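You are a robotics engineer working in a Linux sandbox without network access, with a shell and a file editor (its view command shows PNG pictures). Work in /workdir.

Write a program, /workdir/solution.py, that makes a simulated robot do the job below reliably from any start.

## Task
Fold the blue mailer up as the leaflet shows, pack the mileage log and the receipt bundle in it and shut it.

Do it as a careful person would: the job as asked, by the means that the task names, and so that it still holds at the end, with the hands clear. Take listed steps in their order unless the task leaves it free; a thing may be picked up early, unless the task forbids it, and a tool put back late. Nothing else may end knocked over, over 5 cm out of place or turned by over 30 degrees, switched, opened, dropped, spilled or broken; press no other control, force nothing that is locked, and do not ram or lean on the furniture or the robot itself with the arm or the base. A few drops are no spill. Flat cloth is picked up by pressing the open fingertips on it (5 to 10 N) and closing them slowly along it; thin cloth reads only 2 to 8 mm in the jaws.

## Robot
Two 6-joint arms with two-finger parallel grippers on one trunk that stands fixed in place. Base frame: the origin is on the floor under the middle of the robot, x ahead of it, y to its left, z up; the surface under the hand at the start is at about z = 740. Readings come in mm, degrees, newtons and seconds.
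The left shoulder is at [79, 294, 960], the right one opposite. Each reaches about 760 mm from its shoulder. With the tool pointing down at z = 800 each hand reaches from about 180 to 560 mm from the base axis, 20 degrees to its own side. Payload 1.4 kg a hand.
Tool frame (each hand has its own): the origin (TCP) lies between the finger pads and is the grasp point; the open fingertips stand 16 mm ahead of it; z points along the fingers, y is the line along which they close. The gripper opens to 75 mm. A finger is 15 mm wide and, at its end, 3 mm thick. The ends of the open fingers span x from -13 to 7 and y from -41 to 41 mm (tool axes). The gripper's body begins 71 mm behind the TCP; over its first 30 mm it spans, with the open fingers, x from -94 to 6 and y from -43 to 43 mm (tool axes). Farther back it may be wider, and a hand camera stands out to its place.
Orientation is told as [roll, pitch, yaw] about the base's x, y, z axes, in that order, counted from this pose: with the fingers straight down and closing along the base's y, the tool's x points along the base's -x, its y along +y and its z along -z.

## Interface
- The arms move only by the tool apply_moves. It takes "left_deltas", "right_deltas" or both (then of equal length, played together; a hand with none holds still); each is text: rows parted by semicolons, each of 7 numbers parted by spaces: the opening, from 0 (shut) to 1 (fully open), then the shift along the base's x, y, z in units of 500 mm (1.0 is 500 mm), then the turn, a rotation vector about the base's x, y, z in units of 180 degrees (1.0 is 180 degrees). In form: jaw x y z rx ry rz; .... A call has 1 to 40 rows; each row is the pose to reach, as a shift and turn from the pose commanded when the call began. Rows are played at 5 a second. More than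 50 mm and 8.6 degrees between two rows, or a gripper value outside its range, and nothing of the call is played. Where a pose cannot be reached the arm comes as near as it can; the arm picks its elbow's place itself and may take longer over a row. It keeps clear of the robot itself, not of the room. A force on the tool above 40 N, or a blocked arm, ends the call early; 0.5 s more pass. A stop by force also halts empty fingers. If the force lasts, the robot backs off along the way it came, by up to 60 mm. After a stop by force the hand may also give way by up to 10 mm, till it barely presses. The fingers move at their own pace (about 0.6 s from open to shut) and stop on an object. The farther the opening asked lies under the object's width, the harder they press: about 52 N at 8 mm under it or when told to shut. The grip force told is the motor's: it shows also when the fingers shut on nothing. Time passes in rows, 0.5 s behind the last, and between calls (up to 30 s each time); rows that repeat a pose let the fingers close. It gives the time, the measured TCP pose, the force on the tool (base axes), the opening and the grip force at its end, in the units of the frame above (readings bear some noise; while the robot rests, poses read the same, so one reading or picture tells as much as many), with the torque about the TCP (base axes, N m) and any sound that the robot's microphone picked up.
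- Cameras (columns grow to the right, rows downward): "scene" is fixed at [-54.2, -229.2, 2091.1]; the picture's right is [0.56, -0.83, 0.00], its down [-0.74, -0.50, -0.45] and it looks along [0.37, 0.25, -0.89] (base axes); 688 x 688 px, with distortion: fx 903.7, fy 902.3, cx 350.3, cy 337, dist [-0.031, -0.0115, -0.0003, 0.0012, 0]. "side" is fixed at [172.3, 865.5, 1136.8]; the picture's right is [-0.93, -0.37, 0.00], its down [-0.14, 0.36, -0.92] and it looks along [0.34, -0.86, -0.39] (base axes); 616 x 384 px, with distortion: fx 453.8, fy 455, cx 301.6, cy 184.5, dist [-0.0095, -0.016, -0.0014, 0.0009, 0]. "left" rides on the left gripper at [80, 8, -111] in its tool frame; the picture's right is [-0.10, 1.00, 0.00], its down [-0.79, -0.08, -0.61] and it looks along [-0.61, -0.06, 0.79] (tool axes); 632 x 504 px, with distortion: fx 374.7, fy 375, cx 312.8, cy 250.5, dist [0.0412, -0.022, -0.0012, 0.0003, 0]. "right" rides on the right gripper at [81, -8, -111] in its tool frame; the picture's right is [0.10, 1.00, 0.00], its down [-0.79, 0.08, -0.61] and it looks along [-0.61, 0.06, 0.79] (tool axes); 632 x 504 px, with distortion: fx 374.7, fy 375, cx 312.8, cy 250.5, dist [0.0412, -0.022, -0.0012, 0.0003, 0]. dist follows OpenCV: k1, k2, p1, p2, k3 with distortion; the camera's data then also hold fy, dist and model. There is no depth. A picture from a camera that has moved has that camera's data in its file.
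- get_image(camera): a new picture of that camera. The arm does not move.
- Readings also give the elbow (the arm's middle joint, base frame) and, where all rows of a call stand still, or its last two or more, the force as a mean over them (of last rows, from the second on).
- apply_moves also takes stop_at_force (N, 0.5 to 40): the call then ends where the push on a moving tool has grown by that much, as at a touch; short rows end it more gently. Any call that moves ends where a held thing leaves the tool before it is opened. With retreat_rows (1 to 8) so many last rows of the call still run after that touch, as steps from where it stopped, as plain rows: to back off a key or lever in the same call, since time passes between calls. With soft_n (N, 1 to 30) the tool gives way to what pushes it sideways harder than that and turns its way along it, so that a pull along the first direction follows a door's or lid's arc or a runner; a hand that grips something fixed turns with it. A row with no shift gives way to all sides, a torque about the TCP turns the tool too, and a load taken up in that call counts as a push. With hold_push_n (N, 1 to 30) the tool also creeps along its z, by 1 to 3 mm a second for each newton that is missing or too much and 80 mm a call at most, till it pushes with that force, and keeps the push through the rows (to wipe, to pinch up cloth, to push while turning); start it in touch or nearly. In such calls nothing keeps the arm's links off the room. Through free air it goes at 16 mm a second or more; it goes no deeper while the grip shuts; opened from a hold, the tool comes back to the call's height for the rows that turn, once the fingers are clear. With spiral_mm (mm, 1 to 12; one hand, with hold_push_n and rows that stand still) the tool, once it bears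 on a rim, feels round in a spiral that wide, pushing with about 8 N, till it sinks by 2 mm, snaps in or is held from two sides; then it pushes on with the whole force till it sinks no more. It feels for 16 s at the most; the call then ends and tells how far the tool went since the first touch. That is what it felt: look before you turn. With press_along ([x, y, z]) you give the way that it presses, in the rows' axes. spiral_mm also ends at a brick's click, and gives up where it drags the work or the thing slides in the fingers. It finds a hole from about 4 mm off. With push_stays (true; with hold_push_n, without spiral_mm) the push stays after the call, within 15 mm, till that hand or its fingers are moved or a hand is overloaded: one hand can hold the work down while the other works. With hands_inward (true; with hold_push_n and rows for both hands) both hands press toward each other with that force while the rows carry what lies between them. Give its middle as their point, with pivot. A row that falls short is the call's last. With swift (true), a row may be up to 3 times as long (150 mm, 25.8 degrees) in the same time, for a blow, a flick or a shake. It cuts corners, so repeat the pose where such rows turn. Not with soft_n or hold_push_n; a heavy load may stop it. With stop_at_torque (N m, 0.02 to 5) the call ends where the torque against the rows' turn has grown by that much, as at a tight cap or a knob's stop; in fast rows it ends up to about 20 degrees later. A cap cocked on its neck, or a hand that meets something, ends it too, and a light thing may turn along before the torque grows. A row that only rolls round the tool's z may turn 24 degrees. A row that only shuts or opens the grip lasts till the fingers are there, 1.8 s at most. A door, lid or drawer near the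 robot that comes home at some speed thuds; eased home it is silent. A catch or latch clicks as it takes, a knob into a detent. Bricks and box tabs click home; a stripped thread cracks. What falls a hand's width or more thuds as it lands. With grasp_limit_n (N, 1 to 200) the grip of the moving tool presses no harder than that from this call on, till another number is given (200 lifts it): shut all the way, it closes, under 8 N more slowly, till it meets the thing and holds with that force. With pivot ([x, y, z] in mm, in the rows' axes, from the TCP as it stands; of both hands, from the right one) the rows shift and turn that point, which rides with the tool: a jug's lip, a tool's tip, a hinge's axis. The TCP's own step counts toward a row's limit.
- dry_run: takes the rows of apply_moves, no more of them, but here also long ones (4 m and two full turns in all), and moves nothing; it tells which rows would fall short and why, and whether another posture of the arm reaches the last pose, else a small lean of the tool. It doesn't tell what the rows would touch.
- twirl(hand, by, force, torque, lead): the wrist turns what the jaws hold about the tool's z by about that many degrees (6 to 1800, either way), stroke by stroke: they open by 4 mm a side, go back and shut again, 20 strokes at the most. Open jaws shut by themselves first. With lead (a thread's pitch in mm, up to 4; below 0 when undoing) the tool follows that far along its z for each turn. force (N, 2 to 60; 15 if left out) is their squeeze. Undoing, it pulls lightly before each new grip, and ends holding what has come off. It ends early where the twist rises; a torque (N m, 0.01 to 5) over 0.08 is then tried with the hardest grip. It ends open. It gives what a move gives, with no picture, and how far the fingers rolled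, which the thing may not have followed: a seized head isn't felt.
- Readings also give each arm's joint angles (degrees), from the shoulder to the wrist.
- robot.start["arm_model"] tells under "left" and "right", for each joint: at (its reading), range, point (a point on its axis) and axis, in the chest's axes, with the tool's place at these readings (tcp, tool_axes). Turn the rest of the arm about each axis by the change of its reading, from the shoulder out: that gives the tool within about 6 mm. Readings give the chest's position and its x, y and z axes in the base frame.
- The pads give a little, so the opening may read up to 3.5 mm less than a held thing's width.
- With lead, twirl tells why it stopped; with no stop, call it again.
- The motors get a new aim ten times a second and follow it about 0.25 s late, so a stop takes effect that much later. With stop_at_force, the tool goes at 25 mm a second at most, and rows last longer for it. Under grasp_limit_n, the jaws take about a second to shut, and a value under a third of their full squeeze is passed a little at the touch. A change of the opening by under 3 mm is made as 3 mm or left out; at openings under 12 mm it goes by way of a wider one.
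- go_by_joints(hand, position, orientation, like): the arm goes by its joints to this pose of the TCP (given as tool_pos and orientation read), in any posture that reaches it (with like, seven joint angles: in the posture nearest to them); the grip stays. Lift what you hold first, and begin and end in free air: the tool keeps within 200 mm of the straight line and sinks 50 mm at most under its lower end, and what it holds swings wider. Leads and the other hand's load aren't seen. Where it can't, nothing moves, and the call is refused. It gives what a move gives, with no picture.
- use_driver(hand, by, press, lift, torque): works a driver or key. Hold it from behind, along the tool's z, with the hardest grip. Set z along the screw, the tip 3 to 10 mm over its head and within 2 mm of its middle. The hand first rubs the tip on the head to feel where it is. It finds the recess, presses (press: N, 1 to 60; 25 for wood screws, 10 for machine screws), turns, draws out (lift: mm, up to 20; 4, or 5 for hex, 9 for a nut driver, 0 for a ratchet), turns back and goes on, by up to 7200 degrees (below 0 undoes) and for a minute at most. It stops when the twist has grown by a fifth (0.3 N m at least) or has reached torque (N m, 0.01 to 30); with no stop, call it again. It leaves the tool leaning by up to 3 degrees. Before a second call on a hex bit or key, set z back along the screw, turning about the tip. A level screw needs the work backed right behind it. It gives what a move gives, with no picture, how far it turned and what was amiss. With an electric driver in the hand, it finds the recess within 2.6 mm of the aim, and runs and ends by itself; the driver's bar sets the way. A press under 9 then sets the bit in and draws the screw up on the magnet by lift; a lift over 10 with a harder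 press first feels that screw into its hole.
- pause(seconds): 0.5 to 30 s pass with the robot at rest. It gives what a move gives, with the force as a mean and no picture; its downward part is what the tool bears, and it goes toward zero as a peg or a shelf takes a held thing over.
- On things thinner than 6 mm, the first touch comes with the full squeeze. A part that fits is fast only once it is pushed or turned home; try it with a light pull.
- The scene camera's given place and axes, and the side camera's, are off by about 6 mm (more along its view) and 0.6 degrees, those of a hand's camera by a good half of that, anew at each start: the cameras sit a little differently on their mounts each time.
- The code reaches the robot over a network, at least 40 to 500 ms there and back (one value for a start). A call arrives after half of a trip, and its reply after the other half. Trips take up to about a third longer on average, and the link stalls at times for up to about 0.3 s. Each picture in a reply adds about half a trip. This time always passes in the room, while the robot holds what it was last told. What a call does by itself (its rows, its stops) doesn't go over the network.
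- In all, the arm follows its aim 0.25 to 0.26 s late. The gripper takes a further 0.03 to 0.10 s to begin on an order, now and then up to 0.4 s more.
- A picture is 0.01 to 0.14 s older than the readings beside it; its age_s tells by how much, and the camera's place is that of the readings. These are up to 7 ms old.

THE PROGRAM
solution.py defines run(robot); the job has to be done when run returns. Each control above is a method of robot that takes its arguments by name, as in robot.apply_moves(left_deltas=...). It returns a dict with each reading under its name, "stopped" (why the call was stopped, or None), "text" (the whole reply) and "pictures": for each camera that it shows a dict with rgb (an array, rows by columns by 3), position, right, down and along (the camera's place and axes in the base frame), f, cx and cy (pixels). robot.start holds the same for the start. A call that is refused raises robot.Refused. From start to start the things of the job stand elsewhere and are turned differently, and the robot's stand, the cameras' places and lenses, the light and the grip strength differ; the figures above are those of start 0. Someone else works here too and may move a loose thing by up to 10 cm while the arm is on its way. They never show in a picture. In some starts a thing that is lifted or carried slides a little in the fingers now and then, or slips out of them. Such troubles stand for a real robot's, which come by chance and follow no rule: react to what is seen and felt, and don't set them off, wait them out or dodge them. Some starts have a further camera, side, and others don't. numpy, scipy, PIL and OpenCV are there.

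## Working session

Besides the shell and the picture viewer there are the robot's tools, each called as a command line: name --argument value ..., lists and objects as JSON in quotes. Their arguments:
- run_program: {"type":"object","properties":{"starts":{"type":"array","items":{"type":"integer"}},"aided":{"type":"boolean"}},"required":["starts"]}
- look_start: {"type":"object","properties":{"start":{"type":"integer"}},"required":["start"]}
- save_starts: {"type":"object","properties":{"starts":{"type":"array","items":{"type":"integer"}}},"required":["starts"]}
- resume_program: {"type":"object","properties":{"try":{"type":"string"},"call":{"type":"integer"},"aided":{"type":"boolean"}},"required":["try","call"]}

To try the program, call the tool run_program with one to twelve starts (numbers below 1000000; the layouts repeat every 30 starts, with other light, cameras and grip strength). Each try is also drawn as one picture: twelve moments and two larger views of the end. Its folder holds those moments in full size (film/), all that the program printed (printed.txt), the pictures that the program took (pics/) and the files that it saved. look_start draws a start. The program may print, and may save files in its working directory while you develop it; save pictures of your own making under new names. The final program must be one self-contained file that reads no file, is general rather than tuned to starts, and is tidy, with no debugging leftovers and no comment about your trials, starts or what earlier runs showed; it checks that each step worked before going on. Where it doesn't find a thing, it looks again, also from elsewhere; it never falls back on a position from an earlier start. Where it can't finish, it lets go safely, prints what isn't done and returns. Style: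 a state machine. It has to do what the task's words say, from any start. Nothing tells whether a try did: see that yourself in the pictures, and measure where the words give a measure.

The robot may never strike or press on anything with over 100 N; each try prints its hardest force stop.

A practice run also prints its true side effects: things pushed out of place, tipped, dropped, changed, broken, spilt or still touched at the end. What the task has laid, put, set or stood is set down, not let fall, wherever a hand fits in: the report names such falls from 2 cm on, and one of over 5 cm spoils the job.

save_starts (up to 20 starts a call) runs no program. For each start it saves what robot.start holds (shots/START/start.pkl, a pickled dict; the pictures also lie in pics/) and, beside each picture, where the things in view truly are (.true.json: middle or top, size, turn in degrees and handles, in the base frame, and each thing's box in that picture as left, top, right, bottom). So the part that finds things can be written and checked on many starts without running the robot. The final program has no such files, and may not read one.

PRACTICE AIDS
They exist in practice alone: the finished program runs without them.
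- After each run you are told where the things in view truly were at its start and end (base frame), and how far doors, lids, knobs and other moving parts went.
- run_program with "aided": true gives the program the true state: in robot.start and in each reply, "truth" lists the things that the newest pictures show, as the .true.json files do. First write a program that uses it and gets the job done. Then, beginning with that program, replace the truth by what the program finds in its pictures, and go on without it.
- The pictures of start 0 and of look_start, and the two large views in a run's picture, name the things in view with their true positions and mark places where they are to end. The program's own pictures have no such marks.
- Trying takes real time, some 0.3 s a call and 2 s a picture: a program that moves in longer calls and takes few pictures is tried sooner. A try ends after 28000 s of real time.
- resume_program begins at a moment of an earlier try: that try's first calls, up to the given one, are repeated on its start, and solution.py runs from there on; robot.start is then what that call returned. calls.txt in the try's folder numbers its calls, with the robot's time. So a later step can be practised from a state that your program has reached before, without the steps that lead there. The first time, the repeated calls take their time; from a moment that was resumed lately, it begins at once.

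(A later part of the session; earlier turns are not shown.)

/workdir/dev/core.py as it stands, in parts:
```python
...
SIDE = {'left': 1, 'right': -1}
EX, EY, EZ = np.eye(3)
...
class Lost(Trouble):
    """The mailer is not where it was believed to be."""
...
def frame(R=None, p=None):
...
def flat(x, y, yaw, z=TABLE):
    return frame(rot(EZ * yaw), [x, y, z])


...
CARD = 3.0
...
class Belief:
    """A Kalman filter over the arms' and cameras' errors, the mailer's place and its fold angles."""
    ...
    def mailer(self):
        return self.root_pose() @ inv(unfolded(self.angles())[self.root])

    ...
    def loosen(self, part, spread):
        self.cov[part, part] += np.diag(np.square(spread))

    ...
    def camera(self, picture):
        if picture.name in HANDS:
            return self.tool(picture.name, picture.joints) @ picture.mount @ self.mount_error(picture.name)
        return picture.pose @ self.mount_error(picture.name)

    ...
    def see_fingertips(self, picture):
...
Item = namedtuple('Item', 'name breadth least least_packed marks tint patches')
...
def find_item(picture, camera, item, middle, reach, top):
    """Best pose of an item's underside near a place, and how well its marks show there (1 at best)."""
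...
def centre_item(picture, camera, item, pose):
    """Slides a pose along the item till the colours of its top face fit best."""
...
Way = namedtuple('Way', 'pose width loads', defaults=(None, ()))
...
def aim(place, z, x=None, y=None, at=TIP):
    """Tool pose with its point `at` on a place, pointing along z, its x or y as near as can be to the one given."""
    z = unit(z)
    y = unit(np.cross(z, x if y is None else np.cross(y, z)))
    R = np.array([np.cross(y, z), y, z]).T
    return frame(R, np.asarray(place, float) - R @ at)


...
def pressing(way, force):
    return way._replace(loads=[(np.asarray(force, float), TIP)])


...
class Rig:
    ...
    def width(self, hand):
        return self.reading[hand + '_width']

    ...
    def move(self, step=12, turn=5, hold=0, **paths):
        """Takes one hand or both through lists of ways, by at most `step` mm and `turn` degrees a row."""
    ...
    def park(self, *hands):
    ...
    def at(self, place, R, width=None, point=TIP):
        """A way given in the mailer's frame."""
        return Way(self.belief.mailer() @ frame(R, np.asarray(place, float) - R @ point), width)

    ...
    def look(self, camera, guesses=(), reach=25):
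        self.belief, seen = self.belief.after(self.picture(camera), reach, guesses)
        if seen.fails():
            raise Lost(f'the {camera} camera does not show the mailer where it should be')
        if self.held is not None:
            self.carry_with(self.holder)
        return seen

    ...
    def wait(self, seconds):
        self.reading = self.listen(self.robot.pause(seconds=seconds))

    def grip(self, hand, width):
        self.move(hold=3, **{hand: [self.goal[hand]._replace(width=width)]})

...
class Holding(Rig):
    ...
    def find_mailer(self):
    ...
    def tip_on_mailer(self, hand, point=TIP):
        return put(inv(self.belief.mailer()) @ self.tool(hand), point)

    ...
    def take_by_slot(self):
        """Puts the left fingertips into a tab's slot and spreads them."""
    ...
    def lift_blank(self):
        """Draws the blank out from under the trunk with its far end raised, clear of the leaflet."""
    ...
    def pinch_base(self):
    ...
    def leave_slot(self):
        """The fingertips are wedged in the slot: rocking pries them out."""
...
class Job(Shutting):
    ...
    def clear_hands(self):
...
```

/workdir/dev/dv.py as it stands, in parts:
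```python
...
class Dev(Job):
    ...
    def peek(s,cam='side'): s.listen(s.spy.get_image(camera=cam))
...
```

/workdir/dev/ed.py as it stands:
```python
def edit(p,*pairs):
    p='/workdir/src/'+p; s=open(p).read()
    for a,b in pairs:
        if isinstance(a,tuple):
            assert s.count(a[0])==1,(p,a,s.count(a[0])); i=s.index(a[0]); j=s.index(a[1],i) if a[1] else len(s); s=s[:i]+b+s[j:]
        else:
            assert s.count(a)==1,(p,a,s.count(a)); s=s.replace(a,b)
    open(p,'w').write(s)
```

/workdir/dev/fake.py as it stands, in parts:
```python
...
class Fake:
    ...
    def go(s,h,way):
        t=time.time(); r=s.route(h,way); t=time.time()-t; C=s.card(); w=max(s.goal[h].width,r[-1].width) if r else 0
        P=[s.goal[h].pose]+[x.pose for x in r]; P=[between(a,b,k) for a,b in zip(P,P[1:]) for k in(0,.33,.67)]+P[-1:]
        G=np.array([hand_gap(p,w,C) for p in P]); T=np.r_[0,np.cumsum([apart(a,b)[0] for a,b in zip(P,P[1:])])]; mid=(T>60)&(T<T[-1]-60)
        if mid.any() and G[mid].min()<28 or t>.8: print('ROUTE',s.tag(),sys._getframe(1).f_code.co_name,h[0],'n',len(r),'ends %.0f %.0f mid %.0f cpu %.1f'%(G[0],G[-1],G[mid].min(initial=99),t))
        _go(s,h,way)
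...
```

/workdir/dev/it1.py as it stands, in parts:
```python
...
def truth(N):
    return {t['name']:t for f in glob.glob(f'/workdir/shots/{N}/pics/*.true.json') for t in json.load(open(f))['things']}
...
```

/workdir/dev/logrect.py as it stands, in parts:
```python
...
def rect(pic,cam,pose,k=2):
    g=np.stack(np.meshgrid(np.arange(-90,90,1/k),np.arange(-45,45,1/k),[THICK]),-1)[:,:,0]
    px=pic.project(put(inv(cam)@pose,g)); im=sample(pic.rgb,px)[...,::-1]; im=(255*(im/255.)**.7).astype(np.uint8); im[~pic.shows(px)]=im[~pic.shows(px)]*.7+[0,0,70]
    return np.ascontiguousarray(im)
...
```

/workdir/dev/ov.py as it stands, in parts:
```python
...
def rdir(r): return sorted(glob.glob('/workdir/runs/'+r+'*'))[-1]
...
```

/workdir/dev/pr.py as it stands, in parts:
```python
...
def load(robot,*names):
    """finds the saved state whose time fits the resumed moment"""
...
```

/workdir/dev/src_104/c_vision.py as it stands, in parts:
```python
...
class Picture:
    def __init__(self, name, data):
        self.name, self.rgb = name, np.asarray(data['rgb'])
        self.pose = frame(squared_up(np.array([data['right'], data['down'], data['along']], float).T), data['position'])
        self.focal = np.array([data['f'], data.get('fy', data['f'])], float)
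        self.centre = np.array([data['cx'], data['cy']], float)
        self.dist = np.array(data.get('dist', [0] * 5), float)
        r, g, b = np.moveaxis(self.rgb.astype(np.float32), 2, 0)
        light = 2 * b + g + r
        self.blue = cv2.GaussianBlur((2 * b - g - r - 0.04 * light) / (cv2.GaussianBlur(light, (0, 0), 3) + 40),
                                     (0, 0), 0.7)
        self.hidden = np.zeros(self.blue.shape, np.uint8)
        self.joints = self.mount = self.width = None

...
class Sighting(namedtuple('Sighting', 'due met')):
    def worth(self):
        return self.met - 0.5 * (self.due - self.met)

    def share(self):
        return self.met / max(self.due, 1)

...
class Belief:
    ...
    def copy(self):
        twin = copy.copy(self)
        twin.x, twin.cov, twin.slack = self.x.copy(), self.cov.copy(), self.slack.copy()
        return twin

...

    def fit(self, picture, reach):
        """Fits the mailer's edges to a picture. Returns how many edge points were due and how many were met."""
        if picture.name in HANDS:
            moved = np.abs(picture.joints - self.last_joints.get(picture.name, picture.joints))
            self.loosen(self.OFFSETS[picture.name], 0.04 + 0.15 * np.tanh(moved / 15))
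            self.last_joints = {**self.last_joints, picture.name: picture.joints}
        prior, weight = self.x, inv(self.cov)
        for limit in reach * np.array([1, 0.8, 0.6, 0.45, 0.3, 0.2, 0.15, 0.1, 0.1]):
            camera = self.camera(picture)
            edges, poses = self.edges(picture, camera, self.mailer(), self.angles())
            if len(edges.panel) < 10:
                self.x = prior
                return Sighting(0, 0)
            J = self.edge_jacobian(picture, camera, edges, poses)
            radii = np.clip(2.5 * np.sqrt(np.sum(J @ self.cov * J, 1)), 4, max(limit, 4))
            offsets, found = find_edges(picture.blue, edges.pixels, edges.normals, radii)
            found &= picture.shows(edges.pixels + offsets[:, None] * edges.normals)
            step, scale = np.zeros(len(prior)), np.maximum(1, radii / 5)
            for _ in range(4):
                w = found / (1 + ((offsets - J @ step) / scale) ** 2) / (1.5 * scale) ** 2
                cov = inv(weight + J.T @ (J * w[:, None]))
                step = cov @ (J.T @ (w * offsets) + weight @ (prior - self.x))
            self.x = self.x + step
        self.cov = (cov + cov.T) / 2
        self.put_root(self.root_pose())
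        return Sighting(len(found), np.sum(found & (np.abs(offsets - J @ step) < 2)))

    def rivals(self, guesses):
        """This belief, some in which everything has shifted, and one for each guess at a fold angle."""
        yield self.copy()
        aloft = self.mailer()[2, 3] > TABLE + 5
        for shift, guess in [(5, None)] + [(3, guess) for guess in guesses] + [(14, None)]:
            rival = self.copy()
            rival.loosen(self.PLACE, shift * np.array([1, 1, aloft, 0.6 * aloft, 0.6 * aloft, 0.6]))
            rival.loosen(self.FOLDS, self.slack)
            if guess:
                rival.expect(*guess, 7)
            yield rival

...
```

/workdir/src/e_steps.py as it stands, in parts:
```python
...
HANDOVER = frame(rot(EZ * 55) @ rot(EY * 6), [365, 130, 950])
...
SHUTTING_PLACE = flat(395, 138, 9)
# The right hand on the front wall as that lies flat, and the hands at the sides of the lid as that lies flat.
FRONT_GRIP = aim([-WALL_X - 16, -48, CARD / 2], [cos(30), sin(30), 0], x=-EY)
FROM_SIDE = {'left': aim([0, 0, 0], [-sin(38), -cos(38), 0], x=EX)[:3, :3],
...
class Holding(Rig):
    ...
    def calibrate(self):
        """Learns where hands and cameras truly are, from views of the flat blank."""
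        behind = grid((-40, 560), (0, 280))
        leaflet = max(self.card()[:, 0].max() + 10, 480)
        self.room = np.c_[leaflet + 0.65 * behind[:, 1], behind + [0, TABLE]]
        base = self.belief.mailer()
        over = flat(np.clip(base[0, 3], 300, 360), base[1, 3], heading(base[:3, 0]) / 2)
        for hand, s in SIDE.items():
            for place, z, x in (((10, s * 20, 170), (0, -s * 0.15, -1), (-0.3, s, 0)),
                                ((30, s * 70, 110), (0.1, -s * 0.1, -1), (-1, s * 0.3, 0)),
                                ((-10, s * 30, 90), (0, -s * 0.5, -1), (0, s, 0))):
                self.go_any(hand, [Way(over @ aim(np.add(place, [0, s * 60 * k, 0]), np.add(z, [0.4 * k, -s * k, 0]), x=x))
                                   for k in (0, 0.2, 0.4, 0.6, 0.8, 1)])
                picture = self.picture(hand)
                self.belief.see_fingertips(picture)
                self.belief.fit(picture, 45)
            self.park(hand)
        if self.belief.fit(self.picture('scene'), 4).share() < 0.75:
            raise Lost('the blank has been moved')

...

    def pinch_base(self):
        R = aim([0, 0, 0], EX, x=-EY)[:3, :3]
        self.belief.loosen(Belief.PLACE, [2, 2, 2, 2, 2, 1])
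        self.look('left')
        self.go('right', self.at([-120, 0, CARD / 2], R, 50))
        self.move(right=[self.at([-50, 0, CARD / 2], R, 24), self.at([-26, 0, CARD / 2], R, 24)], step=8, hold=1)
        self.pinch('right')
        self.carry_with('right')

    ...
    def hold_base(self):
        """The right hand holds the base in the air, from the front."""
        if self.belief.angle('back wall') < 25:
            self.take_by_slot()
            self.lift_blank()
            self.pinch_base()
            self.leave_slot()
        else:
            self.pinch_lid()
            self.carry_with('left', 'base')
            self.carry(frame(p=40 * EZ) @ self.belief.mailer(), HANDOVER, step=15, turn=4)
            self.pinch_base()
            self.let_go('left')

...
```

resume_program --try "104_start5" --call 21 --aided true

```text
start 5: the program ran to its end; ended at 119 s after 20 calls; force stops 0; side effects: records box left inner is still touched; picture: runs/109_start5/film.png
truly, at the start (base frame, mm): blue mailer middle [296.0, 148.0, 741.0], turned -56.0 degrees; mileage log middle [379.0, -169.0, 752.0], turned -4.0 degrees; blue mailer inside top [300.0, 150.0, 743.0], turned -56.0 degrees; receipt bundle middle [365.0, -268.0, 752.0], turned -13.0 degrees; blue mailer front wall middle [236.0, 107.0, 741.0], turned to 0.0 degrees (shut 90.0, open 0.0); blue mailer right outer wall middle [359.0, 57.0, 741.0], turned to -0.0 degrees (shut 90.0, open 0.0); blue mailer back wall middle [358.0, 190.0, 741.0], turned to -0.0 degrees (shut 90.0, open 0.0); blue mailer right front ear middle [293.0, 25.0, 741.0], turned to -0.0 degrees (shut 90.0, open 0.0); blue mailer right back ear middle [413.0, 107.0, 741.0], turned to 0.0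 degrees (shut 90.0, open 0.0); blue mailer right wall top middle [377.0, 31.0, 741.0], turned to -0.0 degrees (shut 90.0, open 0.0); blue mailer left outer wall middle [234.0, 240.0, 741.0], turned to -0.0 degrees (shut 90.0, open 0.0); blue mailer right inner wall middle [394.0, 7.0, 741.0], turned to -0.0 degrees (shut 90.0, open 0.0); blue mailer left front ear middle [180.0, 190.0, 741.0], turned to -0.0 degrees (shut 90.0, open 0.0); blue mailer left back ear middle [300.0, 272.0, 741.0], turned to 0.0 degrees (shut 90.0, open 0.0); blue mailer lid middle [417.0, 231.0, 741.0], turned to -0.0 degrees (shut 90.0, open 0.0); blue mailer right lid wing middle [469.0, 155.0, 741.0], turned to 0.0 degrees (shut 90.0, open 0.0)
truly, at the end (base frame, mm): blue mailer middle [333.0, 158.0, 794.0], turned -37.0 degrees; mileage log middle [379.0, -169.0, 752.0], turned -4.0 degrees; blue mailer inside top [336.0, 161.0, 795.0], turned -37.0 degrees; receipt bundle middle [365.0, -268.0, 752.0], turned -13.0 degrees; blue mailer left outer wall middle [247.0, 222.0, 823.0], turned to 1.9 degrees (shut 90.0, open 0.0); blue mailer left front ear middle [216.0, 156.0, 831.0], turned to 0.0 degrees (shut 90.0, open 0.0); blue mailer left wall top middle [224.0, 240.0, 832.0], turned to 1.7 degrees (shut 90.0, open 0.0); blue mailer left inner wall middle [202.0, 257.0, 843.0], turned to 1.8 degrees (shut 90.0, open 0.0); blue mailer front wall middle [292.0, 98.0, 805.0], turned to 0.0 degrees (shut 90.0, open 0.0); blue mailer left back ear middle [296.0, 275.0, 809.0], turned to 0.0 degrees (shut 90.0, open 0.0); blue mailer back wall middle [375.0, 219.0, 783.0], turned to 1.0 degrees (shut 90.0, open 0.0); blue mailer left lid wing middle [344.0, 330.0, 797.0], turned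 to 0.0 degrees (shut 90.0, open 0.0); blue mailer right front ear middle [371.0, 41.0, 779.0], turned to -0.0 degrees (shut 90.0, open 0.0); blue mailer lid middle [415.0, 278.0, 774.0], turned to 1.3 degrees (shut 90.0, open 0.0); blue mailer right outer wall middle [420.0, 94.0, 766.0], turned to 1.1 degrees (shut 90.0, open 0.0); blue mailer right back ear middle [451.0, 160.0, 757.0], turned to -0.0 degrees (shut 90.0, open 0.0)
truly, parts that move: blue mailer front wall turns from 90 (shut) to 0 (open) degrees: 0 at the start, 0 to 0 on the way, 0 at the end; blue mailer right outer wall turns from 90 (shut) to 0 (open) degrees: -0 at the start, -0 to 1.1 on the way, 1.1 at the end; blue mailer back wall turns from 90 (shut) to 0 (open) degrees: -0 at the start, -0.1 to 1 on the way, 1 at the end; blue mailer right front ear turns from 90 (shut) to 0 (open) degrees: -0 at the start, -0 to -0 on the way, -0 at the end; blue mailer right back ear turns from 90 (shut) to 0 (open) degrees: 0 at the start, 0 to 0 on the way, -0 at the end; blue mailer right wall top turns from 90 (shut) to 0 (open) degrees: -0 at the start, -0 to -0 on the way, -0 at the end; blue mailer left outer wall turns from 90 (shut) to 0 (open) degrees: -0 at the start, -0 to 1.9 on the way, 1.9 at the end; blue mailer right inner wall turns from 90 (shut) to 0 (open) degrees: -0 at the start, -0 to -0 on the way, -0 at the end
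```

```bash
cd /workdir; W=190 ./lg | grep -v '  look'; python3 dev/sheet.py -r 104_start9 -s 3 10 -n 4 -w 380
```

```text
/workdir/runs/109_start5
loaded 104_start5 search_bw 0.7
w 0.0 [ 2.4 77.7  1.7] [-0.6, -1.2, 13.9]
up 65.5 w 0.0 [364.0, 130.0, 944.0] -36.0 6 [948.0, 940.0, 950.0, 937.0]
0 78.6 w 0.0 [364.0, 131.0, 941.0] -35.0 7 [949.0, 933.0, 948.0, 934.0]
1 91.8 w 0.0 [362.0, 129.0, 940.0] -37.0 10 [950.0, 929.0, 950.0, 929.0]
2 104.9 w 0.0 [362.0, 128.0, 941.0] -37.0 11 [950.0, 931.0, 953.0, 928.0]
3 118.1 w 12.0 [333.0, 158.0, 794.0] -37.0 17 [823.0, 766.0, 805.0, 783.0]
Traceback (most recent call last):
  File "solution.py", line 6, in run
    try: exp.run(robot)
         ~~~~~~~^^^^^^^
  File "/workdir/dev/exp.py", line 11, in run
    g.pinch_base(); st('pinched')
    ~~~~~~~~~~~~^^
  File "/workdir/dev/core.py", line 1220, in pinch_base
    self.look('left')
    ~~~~~~~~~^^^^^^^^
  File "/workdir/dev/dv.py", line 39, in look
    try: seen=super().look(camera,*a,**k); return seen
              ~~~~~~~~~~~~^^^^^^^^^^^^^^^
  File "/workdir/dev/core.py", line 1036, in look
    raise Lost(f'the {camera} camera does not show the mailer where it should be')
core.Lost: the left camera does not show the mailer where it should be


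/workdir/runs/104_start9
```

```bash
cd /workdir/dev; cat > exp.py <<'E'
from pr import *
def run(robot):
    g=load(robot,'104_start5','104_start15','104_start6')
    def st():
        g.peek('left'); m=g.spy.truth['blue mailer']; T=g.spy.truth
        return f"{g.width('left'):.0f}:{m['tilt']}({T['right outer wall']['centre'][2]-T['left outer wall']['centre'][2]:.0f},{T['back wall']['centre'][2]-T['front wall']['centre'][2]:.0f})"
    for spread in (3,0,5,12):
        try:
            g.take_by_slot(); print('SPREAD',spread,'w',g.width('left'),g.tip_on_mailer('left'),g.reading['left_ft_force'])
            if spread!=12: g.move(hold=3,left=[pressing(g.goal['left']._replace(width=spread),-15*EZ)])
            g.lift_blank(); o=[st()]
            for i in range(4):
                g.wait(10); o.append(st())
                if g.spy.truth['blue mailer']['centre'][2]<900: break
            print(*o)
            g.pinch_base(); g.grip('left',12); t=g.spy.calls
            g.leave_slot(); print('left after',g.spy.calls-t,st())
        except Trouble as e: print('T',e)
        g.clear_hands(); g.find_mailer(); g.park(*HANDS)
E
```

```text
(no output)
```

resume_program --try "104_start5" --call 21 --aided true

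```text
start 5: the program ran to its end; ended at 408 s after 124 calls; force stops 0; side effects: none; picture: runs/110_start5/film.png
truly, at the start (base frame, mm): blue mailer middle [296.0, 148.0, 741.0], turned -56.0 degrees; mileage log middle [379.0, -169.0, 752.0], turned -4.0 degrees; blue mailer inside top [300.0, 150.0, 743.0], turned -56.0 degrees; receipt bundle middle [365.0, -268.0, 752.0], turned -13.0 degrees; blue mailer front wall middle [236.0, 107.0, 741.0], turned to 0.0 degrees (shut 90.0, open 0.0); blue mailer right outer wall middle [359.0, 57.0, 741.0], turned to -0.0 degrees (shut 90.0, open 0.0); blue mailer back wall middle [358.0, 190.0, 741.0], turned to -0.0 degrees (shut 90.0, open 0.0); blue mailer right front ear middle [293.0, 25.0, 741.0], turned to -0.0 degrees (shut 90.0, open 0.0); blue mailer right back ear middle [413.0, 107.0, 741.0], turned to 0.0 degrees (shut 90.0, open 0.0); blue mailer right wall top middle [377.0, 31.0, 741.0], turned to -0.0 degrees (shut 90.0, open 0.0); blue mailer left outer wall middle [234.0, 240.0, 741.0], turned to -0.0 degrees (shut 90.0, open 0.0); blue mailer right inner wall middle [394.0, 7.0, 741.0], turned to -0.0 degrees (shut 90.0, open 0.0); blue mailer left front ear middle [180.0, 190.0, 741.0], turned to -0.0 degrees (shut 90.0, open 0.0); blue mailer left back ear middle [300.0, 272.0, 741.0], turned to 0.0 degrees (shut 90.0, open 0.0); blue mailer lid middle [417.0, 231.0, 741.0], turned to -0.0 degrees (shut 90.0, open 0.0); blue mailer right lid wing middle [469.0, 155.0, 741.0], turned to 0.0 degrees (shut 90.0, open 0.0)
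truly, at the end (base frame, mm): blue mailer middle [349.0, 153.0, 742.0], turned -37.0 degrees; mileage log middle [379.0, -169.0, 752.0], turned -4.0 degrees; blue mailer inside top [351.0, 156.0, 743.0], turned -37.0 degrees; receipt bundle middle [365.0, -268.0, 752.0], turned -13.0 degrees; blue mailer left lid wing middle [363.0, 325.0, 742.0], turned to 1.4 degrees (shut 90.0, open 0.0); blue mailer left back ear middle [312.0, 271.0, 742.0], turned to 1.2 degrees (shut 90.0, open 0.0); blue mailer left inner wall middle [211.0, 256.0, 742.0], turned to 0.5 degrees (shut 90.0, open 0.0); blue mailer left wall top middle [235.0, 238.0, 742.0], turned to 0.3 degrees (shut 90.0, open 0.0); blue mailer left outer wall middle [260.0, 219.0, 742.0], turned to -0.0 degrees (shut 90.0, open 0.0); blue mailer lid middle [436.0, 270.0, 742.0], turned to 0.2 degrees (shut 90.0, open 0.0); blue mailer tuck flap middle [478.0, 325.0, 742.0], turned to 0.3 degrees (shut 90.0, open 0.0); records tray middle [372.0, -219.0, 745.0], turned -8.0 degrees; blue mailer back wall middle [393.0, 212.0, 741.0], turned to 0.0 degrees (shut 90.0, open 0.0); blue mailer left front ear middle [225.0, 155.0, 742.0], turned to 0.7 degrees (shut 90.0, open 0.0); blue mailer right lid wing middle [510.0, 215.0, 742.0], turned to 1.0 degrees (shut 90.0, open 0.0); blue mailer front wall middle [305.0, 94.0, 742.0], turned to 0.0 degrees (shut 90.0, open 0.0)
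truly, parts that move: blue mailer front wall turns from 90 (shut) to 0 (open) degrees: 0 at the start, 0 to 0.4 on the way, 0 at the end; blue mailer right outer wall turns from 90 (shut) to 0 (open) degrees: -0 at the start, -0 to 1.2 on the way, 0.1 at the end; blue mailer back wall turns from 90 (shut) to 0 (open) degrees: -0 at the start, -0.4 to 0.2 on the way, 0 at the end; blue mailer right front ear turns from 90 (shut) to 0 (open) degrees: -0 at the start, -0 to 1.4 on the way, 0.8 at the end; blue mailer right back ear turns from 90 (shut) to 0 (open) degrees: 0 at the start, 0 to 1.3 on the way, 0.9 at the end; blue mailer right wall top turns from 90 (shut) to 0 (open) degrees: -0 at the start, -0 to 1 on the way, 1 at the end; blue mailer left outer wall turns from 90 (shut) to 0 (open) degrees: -0 at the start, -0.2 to 1.5 on the way, -0 at the end; blue mailer right inner wall turns from 90 (shut) to 0 (open) degrees: -0 at the start, -0 to 0.8 on the way, 0.8 at the end
```

```bash
cd /workdir; W=190 ./lg | grep -v '  look'
```

```text
/workdir/runs/110_start5
loaded 104_start5 search_bw 0.7
SPREAD 3 w 0.0 [ 3.4 78.1  1.7] [0.4, 0.0, 13.8]
0:6(-7,-15) 0:7(-12,-15) 0:7(-17,-15) 0:10(-20,-21) 0:11(-22,-24)
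T the right fingers have shut on nothing
SPREAD 0 w 0.0 [ 3.8 77.2  1.4] [-0.2, 0.6, 12.8]
   >> 223.2 ['heard: thud']
0:5(-3,-13) 0:6(-7,-13) 0:6(-10,-14) 0:7(-12,-16) 0:17(-59,-21)
T the left camera does not show the mailer where it should be
SPREAD 5 w 0.0 [ 3.4 78.   1.2] [0.3, 0.3, 12.4]
0:5(-3,-13) 0:6(-7,-13) 0:6(-11,-14) 0:8(-16,-16) 6:0(0,0)
T the left camera does not show the mailer where it should be
SPREAD 12 w 0.0 [ 4.2 78.1  1.3] [-1.0, 0.1, 10.7]
0:6(-3,-15) 0:7(-9,-17) 0:8(-11,-18) 0:9(-12,-20) 12:0(0,-1)
T the left camera does not show the mailer where it should be
```

View /workdir/pics/v.png

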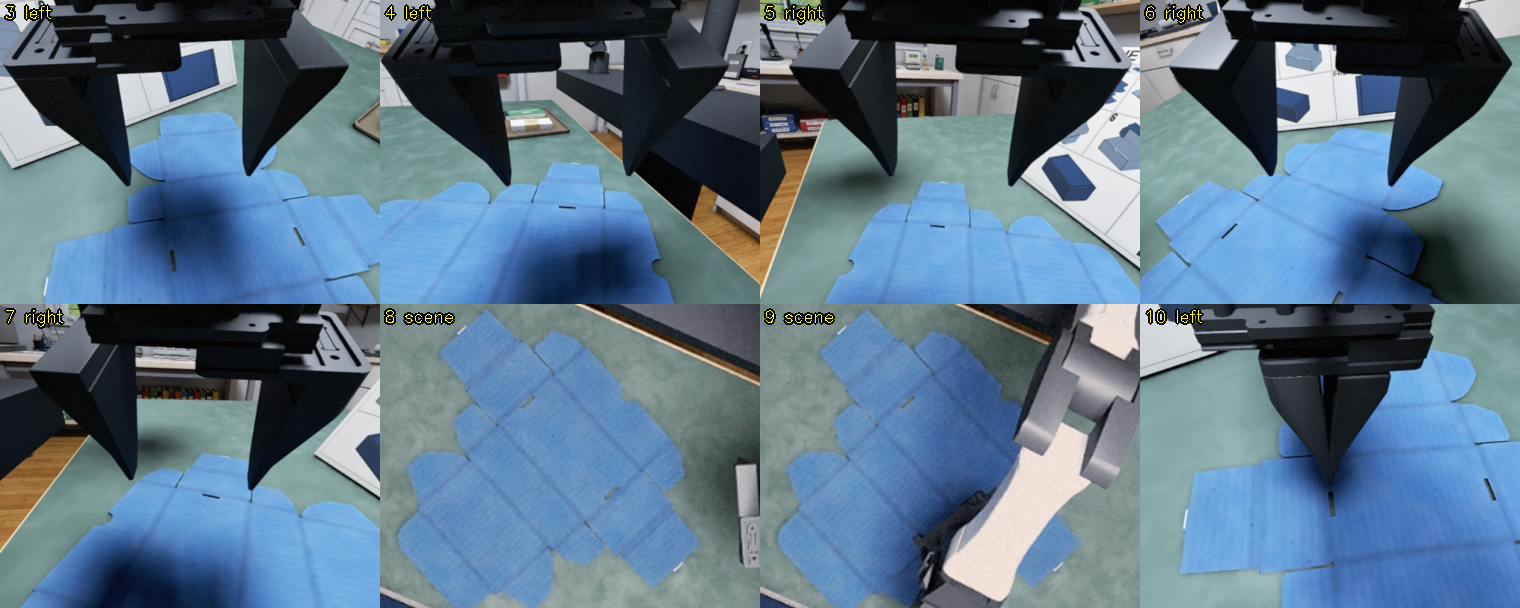

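```bash
cd /workdir/dev; python3 - <<'E'
from ed import edit
edit('e_steps.py',
("""    def pinch_base(self):
        R = aim([0, 0, 0], EX, x=-EY)[:3, :3]
        self.belief.loosen(Belief.PLACE, [2, 2, 2, 2, 2, 1])
        self.look('left')
        self.go('right', self.at([-120, 0, CARD / 2], R, 50))
        self.move(right=[self.at([-50, 0, CARD / 2], R, 24), self.at([-26, 0, CARD / 2], R, 24)], step=8, hold=1)
""","""    def pinch_base(self):
        self.belief.loosen(Belief.PLACE, [2, 2, 2, 2, 2, 1])
        self.look('left')
        self.move(step=30, right=[self.at([-130, -30, 25], FROM_FRONT, 50), self.at([-120, 0, CARD / 2], FROM_FRONT, 50)])
        self.move(hold=1, right=[self.at([x, 0, CARD / 2], FROM_FRONT, 24) for x in (-50, -26)])
"""),
("""        \"\"\"The right hand holds the base in the air, from the front.\"\"\"
""","""        \"\"\"The right hand holds the base in the air, from the front. It stands ready, for the slot's hold doesn't last.\"\"\"
        self.go('right', Way(HANDOVER @ frame(FROM_FRONT, [-146, -170, 140]), 50))
"""),
("""# The right hand on the front wall as that lies flat, and the hands at the sides of the lid as that lies flat.
""","""# The right hand on the base, and on the front wall as that lies flat; the hands at the sides of the lid as that lies flat.
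FROM_FRONT = aim([0, 0, 0], EX, x=-EY)[:3, :3]
"""))
E
python3 mk.py; for s in 16 2 27; do PRE="PLAN[:]=PLAN[:1]" MARG=bw python3 fake.py $s | grep -v '^cpu\|^The' | uniq | cut -c1-230 | sed 's/bw begin[^|]*|//g'; done; python3 ov.py 104_start9:2 3 4 5 6 10
```

```text
LEAFLET lift_blank left -5
LEAFLET lift_blank left 0
LEAFLET lift_blank left 5
bw t=122  R [-26.   -0.    1.5] q[ 49   2 121  -3  94 -55]: b=-2f fw=-3b lfe=-2f gap 232
bw lift_blank l m12(j3) e92 | bw fold_back_wall l m9(j4) e109
LEAFLET lift_blank left 0
LEAFLET lift_blank left 5
bw t=120  R [-26.   -0.    1.5] q[ 49   2 121  -3  94 -55]: b=-2f fw=-3b lfe=-2f gap 232
  bw calibrate r m11(j3) e50 | bw lift_blank l m10(j3) e100 | bw fold_back_wall l m9(j4) e109
LEAFLET lift_blank left -5
LEAFLET lift_blank left 0
LEAFLET lift_blank left 5
bw t=125  R [-26.   -0.    1.5] q[ 49   2 121  -3  94 -55]: b=-2f fw=-3b lfe=-2f gap 232
 bw lift_blank l m12(j3) e85 | bw fold_back_wall l m9(j4) e109
```

View /workdir/pics/v.png

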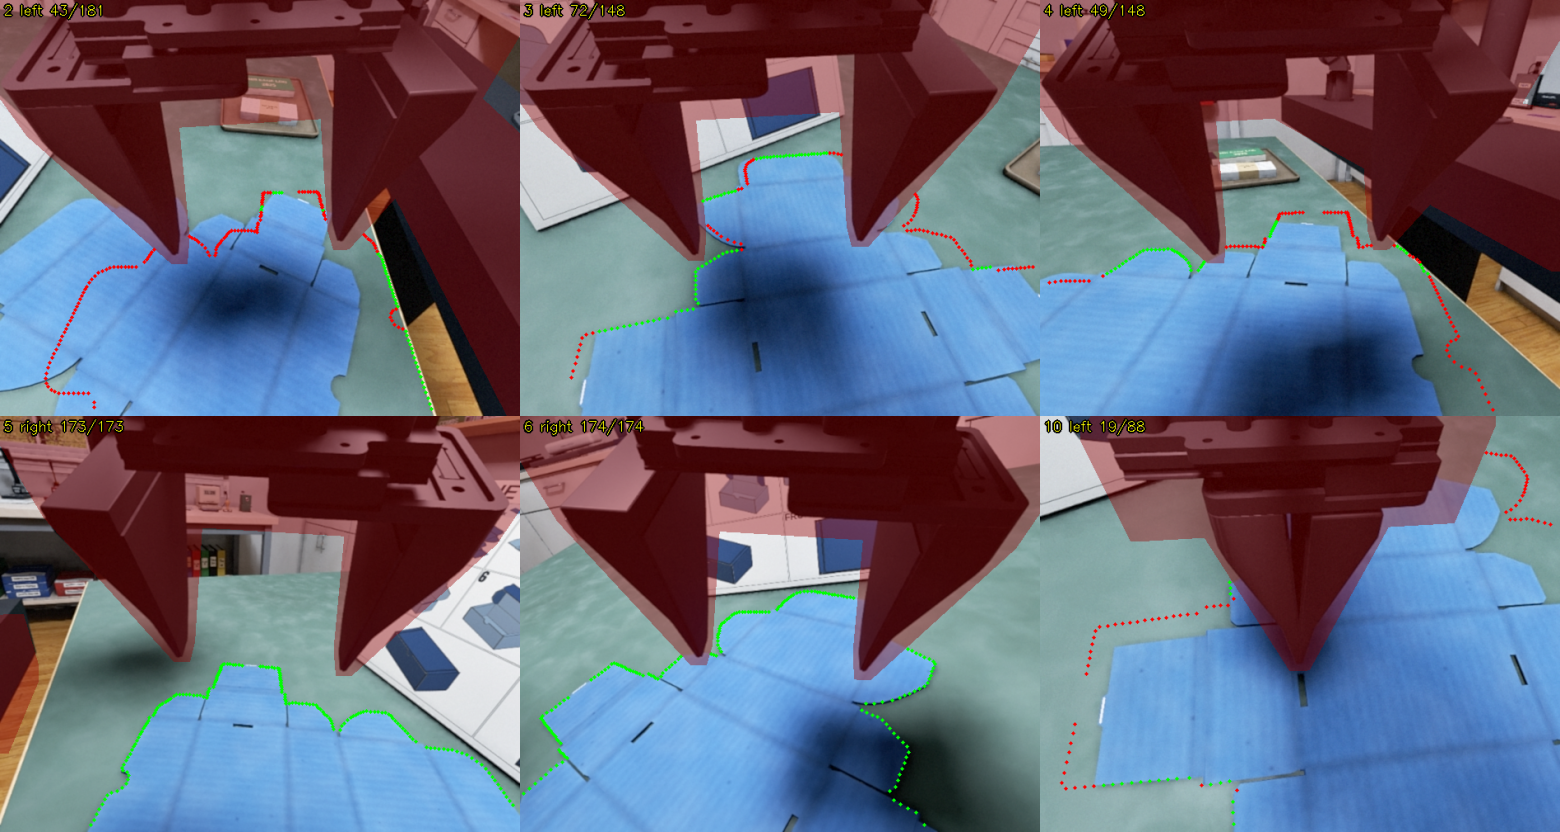

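```bash
cd /workdir/dev; cat ov.py | head -40; python3 - <<'E'
from ed import edit
edit('c_vision.py',
("""        self.blue = cv2.GaussianBlur((2 * b - g - r - 0.04 * light) / (cv2.GaussianBlur(light, (0, 0), 3) + 40),
                                     (0, 0), 0.7)
""","""        blue = (2 * b - g - r - 0.04 * light) / (cv2.GaussianBlur(light, (0, 0), 3) + 40)
        self.blue = cv2.GaussianBlur(np.maximum(blue, -0.05), (0, 0), 0.7)
"""),
("    def fit(self, picture, reach):","    def fit(self, picture, reach, nudge=0):"),
("""        prior, weight = self.x, inv(self.cov)
""","""        prior, weight = self.x, inv(self.cov)
        self.x = prior + nudge
"""),
("""    def rivals(self, guesses):""","""    def first_fit(self, picture):
        \"\"\"For a camera that may be far off: the best of fits from many beginnings, and how well it does.\"\"\"
        nudges = np.random.default_rng(0).multivariate_normal(0 * self.x, self.cov, 30, method='eigh')
        fits = []
        for nudge in [0, *nudges]:
            rival = self.copy()
            fits.append((rival, rival.fit(picture, 45, nudge)))
            if fits[-1][1].share() > 0.85:
                break
        return max(fits, key=lambda fit: fit[1].worth())

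    def rivals(self, guesses):"""))
edit('e_steps.py',
("""                self.belief.fit(picture, 45)
            self.park(hand)
""","""                belief, seen = self.belief.first_fit(picture)
                if seen.share() > 0.65:
                    self.belief, views = belief, views + 1
            self.park(hand)
            if views < 2:
                raise Lost(f'the {hand} camera does not show the blank where it should be')
"""),
("""        for hand, s in SIDE.items():
            for place, z, x in (((10""","""        for hand, s in SIDE.items():
            views = 0
            for place, z, x in (((10"""))
E
python3 mk.py
```

```text
"""overlay of the stored belief, refitted, on snaps: ov.py run n1 n2 ..."""
import sys,glob,pickle,cv2,numpy as np,os
from core import *
def arms_of(run):
    N=int(run.split('start')[-1]); st=pickle.load(open(sorted(glob.glob(run+'/state_*.pkl') or glob.glob(f'/workdir/runs/*start{N}/state_*.pkl'))[0],'rb'))[0]; return st['arms']
def load(run,n):
    p=pickle.load(open(glob.glob(f'{run}/snap_{n:03d}_*.pkl')[0],'rb'))
    pic=Picture(p['cam'],p); pic.joints,pic.mount,pic.width=p.get('joints'),p.get('mount'),p.get('width')
    if 'hidden' in p: pic.hidden=np.unpackbits(p['hidden'])[:pic.blue.size].reshape(pic.blue.shape)
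    b=Belief(arms_of(run)); b.x,b.cov,b.anchor,b.root=p['x'].copy(),p['cov'].copy(),p['anchor'].copy(),p['root']
    b.slack=p.get('slack',np.where(abs(b.x[Belief.FOLDS])<1,.1,np.where(abs(b.x[Belief.FOLDS]-90)<1.5,1.5,5)))
    if pic.name in HANDS: b.last_joints={pic.name:pic.joints+30}
    return p,pic,b
def draw(pic,b,tag=''):
    e,_=b.edges(pic,b.camera(pic),b.mailer(),b.angles())
    im=np.ascontiguousarray(pic.rgb[...,::-1]); im=(255*(im/255.)**.8).astype(np.uint8); im[pic.hidden>0]=im[pic.hidden>0]*.6+[0,0,60]
    if len(e.panel):
        off,found=find_edges(pic.blue,e.pixels,e.normals,np.full(len(e.panel),4.))
        for u,ok in zip(e.pixels,found&(abs(off)<2)): cv2.circle(im,tuple(u.round().astype(int)),2,(0,255,0) if ok else (0,0,255),-1)
    if pic.name in HANDS: im=np.ascontiguousarray(im[::-1,::-1])
    else:
        u=pic.project(put(inv(b.camera(pic)),b.mailer()[:3,3])); k=2.2
        im=cv2.warpAffine(im,np.array([[k,0,316-k*u[0]],[0,k,252-k*u[1]]]),(632,504),flags=cv2.INTER_CUBIC)
    cv2.putText(im,tag,(4,18),0,.55,(0,0,0),3);cv2.putText(im,tag,(4,18),0,.55,(0,255,255),1); return im
def show(ims,cols=3,w=520):
    ims=[cv2.resize(i,(w,int(w*.8)),interpolation=cv2.INTER_AREA) for i in ims]; cols=min(cols,len(ims))
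    while len(ims)%cols: ims.append(ims[0]*0)
    cv2.imwrite('/workdir/pics/v.png',np.vstack([np.hstack(ims[i:i+cols]) for i in range(0,len(ims),cols)]))
def rdir(r): return sorted(glob.glob('/workdir/runs/'+r+'*'))[-1]
if __name__=='__main__':
    ims=[]
    for a in sys.argv[1:]:
        if ':' in a: r,a=a.split(':'); run=rdir(r)
        p,pic,b=load(run,int(a)); b,(d,m)=b.after(pic,25); ims.append(draw(pic,b,f'{a} {p["cam"]} {m}/{d} {p["tag"]}'))
    show(ims)
```

```bash
cd /workdir/dev; cat > calre.py <<'E'
from ov import *
import time
Item.__new__.__defaults__=(None,None)
for run in sorted(sum((glob.glob(f'/workdir/runs/{r}_start*') for r in sys.argv[1:]),[])):
    b=None; o=''; t=time.time()
    try:
        for n in range(2,9):
            p,pic,b0=load(run,n)
            if b is None: b=b0; b.last_joints={}
            if pic.name=='scene': s=b.fit(pic,4)
            else:
                b.see_fingertips(pic); k=[0]; f=Belief.fit
                def cnt(*a): k[0]+=1; return f(*a)
                Belief.fit=cnt; b,s=b.first_fit(pic); Belief.fit=f
            o+=f' {s.met}/{s.due}'+(f'x{k[0]}' if k[0]>1 and n<8 else '')
    except IndexError: continue
    c=p['truth']['blue mailer']['centre']
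    print(run.split('/')[-1],o,(b.mailer()[:2,3]-c[:2]).round(),b.x[:6].round(),b.x[15:21].round(),'%.0fs'%(time.time()-t))
E
python3 calre.py 091 092 094 104
```

```text
091_start10  151/151 139/141 143/143 120/120 154/155 128/130 256/257 [ 3. -4.] [ 1. -1.  1. -0.  2.  4.] [ 2. -1.  2. -3.  2. -4.] 0s
091_start13  191/191 145/145 119/120 161/161 120/120 131/135 323/323 [-6. -2.] [ 1. -2.  2. -1.  1.  4.] [ 0. -1.  1.  1.  1. -1.] 0s
091_start21  155/155 127/127 149/149 170/171 148/148 90/90 254/254 [-6. -5.] [ 0. -3.  2. -1. -1.  0.] [ 1. -1.  3. -1.  2.  0.] 0s
091_start27  171/171 147/148 143/143 166/166 131/132 147/147 323/323 [-6.  1.] [-0.  0.  1.  2. -0.  0.] [ 1. -2.  2. -2.  1. -1.] 0s
092_start12  157/159 146/149 130/130 152/153 172/172 133/133 322/323 [ 3. -3.] [ 1. -2.  1. -2.  2.  4.] [-1. -1.  1. -1.  0. -3.] 0s
092_start13  191/191 146/146 120/121 162/162 121/121 126/126 323/323 [-6. -2.] [ 1. -2.  2. -1.  1.  4.] [ 0. -1.  1.  1.  1. -1.] 0s
092_start21  156/156 126/126 148/148 165/167 147/147 88/88 258/258 [-5. -5.] [ 0. -3.  2. -1. -1.  0.] [ 0. -1.  3. -1.  2.  0.] 0s
092_start23  161/161 128/131 142/142 155/157 179/179 116/118 260/260 [-15.  -2.] [ 0. -2.  2.  3.  0.  1.] [ 1. -1.  3.  0.  0.  1.] 0s
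094_start1  158/158 127/127 110/110 170/172 125/125 137/138 292/292 [-2.  2.] [ 0. -2.  1. -2.  1. -1.] [ 0. -1.  2. -1.  2.  4.] 0s
094_start2  153/153 121/121 141/141 177/177 149/149 99/99 320/321 [-3.  2.] [ 0. -1.  1.  1.  3. -3.] [ 2. -1.  2. -4.  1.  0.] 0s
094_start20  157/157 180/180 127/128 187/188 186/186 164/165 322/322 [-9.  1.] [-0. -1.  1.  1.  2.  4.] [-0.  1. -0.  3.  0. -3.] 0s
094_start3  162/162 135/135 123/124 172/178 163/164 140/141 164/168 [-0. -0.] [ 0. -3.  2. -3. -0.  2.] [ 0. -1.  1. -0.  2.  3.] 0s
094_start4  158/158 127/127 141/141 119/120 143/143 90/90 262/262 [-4.  2.] [-0. -1.  1.  2.  2.  1.] [ 3. -1.  1. -3.  6.  3.] 0s
094_start8  136/137 128/129 82/83 154/156 129/130 136/136 289/318 [9. 2.] [ 0. -1.  2. -3.  2. -1.] [ 1. -3.  3. -6. -0.  0.] 0s
104_start11  148/148 163/163 131/131 191/191 167/169 115/115 323/323 [-9. -1.] [ 0. -1.  1.  2.  0.  2.] [ 1.  0. -1.  1.  2. -2.] 0s
104_start14  146/148 146/146 70/91x31 139/144 125/125 129/131 230/232 [2. 2.] [ 0. -2.  2. -3. -0. -1.] [ 0. -0.  1. -0.  2. -3.] 2s
104_start15  191/192 146/146 130/135 178/180 152/152 140/141 308/309 [-2.  3.] [ 0. -2.  2. -2.  1.  0.] [ 1.  1. -1.  2.  5. -2.] 0s
104_start16  152/155 138/145 136/138 176/179 132/132 136/139 323/323 [-7.  3.] [-1. -1.  2.  0.  0.  2.] [ 1. -1.  2. -1.  1.  3.] 0s
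104_start17  193/193 148/149 85/85 179/179 120/120 138/139 287/287 [-6.  4.] [-0. -1.  1.  2.  1. -2.] [ 2. -0.  1. -1.  3.  0.] 0s
104_start5  165/165 159/160 125/125 183/185 152/153 86/87 295/295 [1. 5.] [-1. -2.  2. -0. -1. -0.] [ 1. -0.  0. -3.  0.  2.] 0s
104_start6  161/162 136/136 142/142 179/179 133/133 131/131 323/323 [3. 1.] [ 1. -2.  2. -3.  2.  2.] [-0. -0.  1. -0.  3.  5.] 0s
104_start9  147/150 167/167 153/153 173/173 172/174 132/132 323/323 [-20.   1.] [0. 0. 0. 6. 0. 1.] [ 1. -1.  2. -0.  0. -2.] 0s
```

```bash
cd /workdir; grep '  item' runs/104_start15/log.txt | head -7 | cut -c1-70; grep -B4 -A5 '!! bundle' runs/104_start14/log.txt | grep '  item\|!!' | cut -c1-70; cat dev/inhand.py; cat dev/logrect.py
```

```text
  item 61 scene mileage [-1.3 -4.3  0. ]  in box 
  item 62 right mileage [24.7 -2.3  0. ]  in box 
  item 63 right mileage [-43.7   2.3   0. ]  in box 
  item 64 right mileage [-4.7  2.3  0. ]  in box 
  item 65 right mileage [30.5 -2.6  0. ]  in box 
  item 66 right mileage [-3.6  0.5  0. ]  in box 
  item 71 scene mileage [-1.3 -4.3  0. ]  in box 
  item 54 scene receipt [-1.9  0.7  0. ]  in box 
  item 55 right receipt [4.1 0.7 0. ]  in box 
!! bundle work work>work>pack>pick call 221 snap 56
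  item 60 scene receipt [-1.3  2.8  0. ]  in box 
from ov import *
from logrect import rect
import core,functools
np.set_printoptions(precision=1,suppress=True)
ims=[]
for r in sys.argv[1:]:
  for d in sorted(glob.glob('/workdir/runs/'+r+'*')):
    o=''
    for f in sorted(glob.glob(d+'/snap_*_right.pkl')):
        n=int(f.split('snap_')[1][:3]); p=pickle.load(open(f,'rb')); T=p['truth']; m=T.get('blue mailer')
        if not p.get('own') or not m or n<40: continue
        Bt=flat(*m['centre'][:2],m['yaw']+90)
        for lv,it in enumerate(ITEMS):
            if it.name not in p['fresh']: continue
            c=put(inv(Bt),T[it.name]['centre'])
            held=norm(c[:2])<40 and c[2]>60; 
            inside=norm(c[:2])<40 and c[2]<40 and abs(p['width']-it.breadth-5)<1
            if not(held or inside): continue
            p,pic,b=load(d,n); b,seen=b.after(pic,25); cam=b.camera(pic); B=b.mailer()
            if held:
                tool=b.tool('right',pic.joints); tip=put(tool,TIP)
                pose=frame(B[:3,:3]@rot(EY*-12)@rot(EZ*90),tip)@frame(p=[0,0,-3])
            else: pose,fit=find_item(pic,cam,it,B[:2,3],30,TABLE+CARD+THICK*(lv+1))
            pose=centre_item(pic,cam,it,pose); s=put(inv(B)@pose,[0,0,8])
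            o+=f" | {it.name[8:]} {'held' if held else 'in'} y {c[1]:+.0f} err {s[1]-c[1]:+.0f}"
            if held:
                im=rect(pic,cam,pose); h=56 if lv==0 else 50; cv2.rectangle(im,(180-2*h,90-52),(180+2*h,90+52),(0,255,255),1); ims.append(im)
    if o: print(d[-11:],o)
while len(ims)%4: ims.append(ims[0]*0)
cv2.imwrite('/workdir/pics/v.png',np.vstack([np.hstack(ims[i:i+4]) for i in range(0,len(ims),4)]))
from ov import *
np.set_printoptions(precision=1,suppress=True)
def rect(pic,cam,pose,k=2):
    g=np.stack(np.meshgrid(np.arange(-90,90,1/k),np.arange(-45,45,1/k),[THICK]),-1)[:,:,0]
    px=pic.project(put(inv(cam)@pose,g)); im=sample(pic.rgb,px)[...,::-1]; im=(255*(im/255.)**.7).astype(np.uint8); im[~pic.shows(px)]=im[~pic.shows(px)]*.7+[0,0,70]
    return np.ascontiguousarray(im)
def cases(rs):
  for r in rs:
   for d in sorted(glob.glob('/workdir/runs/'+r+'*')):
    for f in sorted(glob.glob(d+'/snap_*_right.pkl')):
        n=int(f.split('snap_')[1][:3]); p=pickle.load(open(f,'rb')); T=p['truth']; m=T.get('blue mailer')
        if not p.get('own') or not m or n<40 or 'mileage log' not in p['fresh']: continue
        it=ITEMS[0]; t=T[it.name]; Bt=flat(*m['centre'][:2],m['yaw']+90); c=put(inv(Bt),t['centre'])
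        kind='held' if norm(c[:2])<40 and c[2]>60 and abs(p['width']-52)<3 else 'in' if norm(c[:2])<40 and c[2]<20 and abs(p['width']-57)<1 else 'tray' if norm(c[:2])>100 and p['width']>70 and norm(np.subtract(t['centre'],p['read']['right_tool_pos'])[:2])<50 else None
        if kind: yield d,n,kind,t,c
if __name__=='__main__':
  ims=[]; it=ITEMS[0]
  for d,n,kind,t,c in cases(sys.argv[1:]):
        p,pic,b=load(d,n); cam=b.camera(pic); B=b.mailer()
        if kind=='held': continue
        if kind=='tray': pose,fit=find_item(pic,cam,it,t['centre'],110,TABLE+TRAY+THICK)
        else: pose,fit=find_item(pic,cam,it,B[:2,3],30,TABLE+CARD+THICK)
        im=rect(pic,cam,pose)
        cv2.rectangle(im,(180-112,90-52),(180+112,90+52),(0,255,255),1); cv2.line(im,(180+88,38),(180+88,142),(0,0,255),1)
        cv2.putText(im,f"{d[-11:]} {n} {kind} {fit:.2f} dyaw {(heading(pose[:3,0])-t['yaw']+180)%360-180:.0f}",(2,12),0,.42,(255,255,255),1); ims.append(im)
  while len(ims)%4: ims.append(ims[0]*0)
  cv2.imwrite('/workdir/pics/v.png',np.vstack([np.hstack(ims[i:i+4]) for i in range(0,len(ims),4)]))
```

```bash
cd /workdir/dev; cat > lr2.py <<'E'
from logrect import *
it=ITEMS[0]; ims=[]
for a in sys.argv[1:]:
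    if ':' in a: r,a=a.split(':'); run=rdir(r)
    p,pic,b=load(run,int(a)); cam=b.camera(pic); t=p['truth'][it.name]
    p0,fit=find_item(pic,cam,it,t['centre'],110,t['centre'][2]+8); pose=centre_item(pic,cam,it,p0)
    T=flat(*t['centre'][:2],t['yaw'],t['centre'][2]-8); im=rect(pic,cam,T)
    for P,c in((p0,(0,0,255)),(pose,(0,255,255))):
        q=put(inv(T)@P,[[-56,-26,0],[56,-26,0],[56,26,0],[-56,26,0]])[:,:2]*2+[180,90]; cv2.polylines(im,[q.astype(np.int32)],True,c,1)
    cv2.putText(im,f"{run[-7:]} {a} {fit:.2f}",(2,12),0,.42,(255,255,255),1)
    ims.append(np.vstack([im,cv2.resize(pic.rgb[::-1,::-1,::-1],(360,287))]))
while len(ims)%4: ims.append(ims[0]*0)
cv2.imwrite('/workdir/pics/v.png',np.vstack([np.hstack(ims[i:i+4]) for i in range(0,len(ims),4)]))
E
python3 lr2.py 104_start15:62 63 64 65
```

```text
(no output)
```

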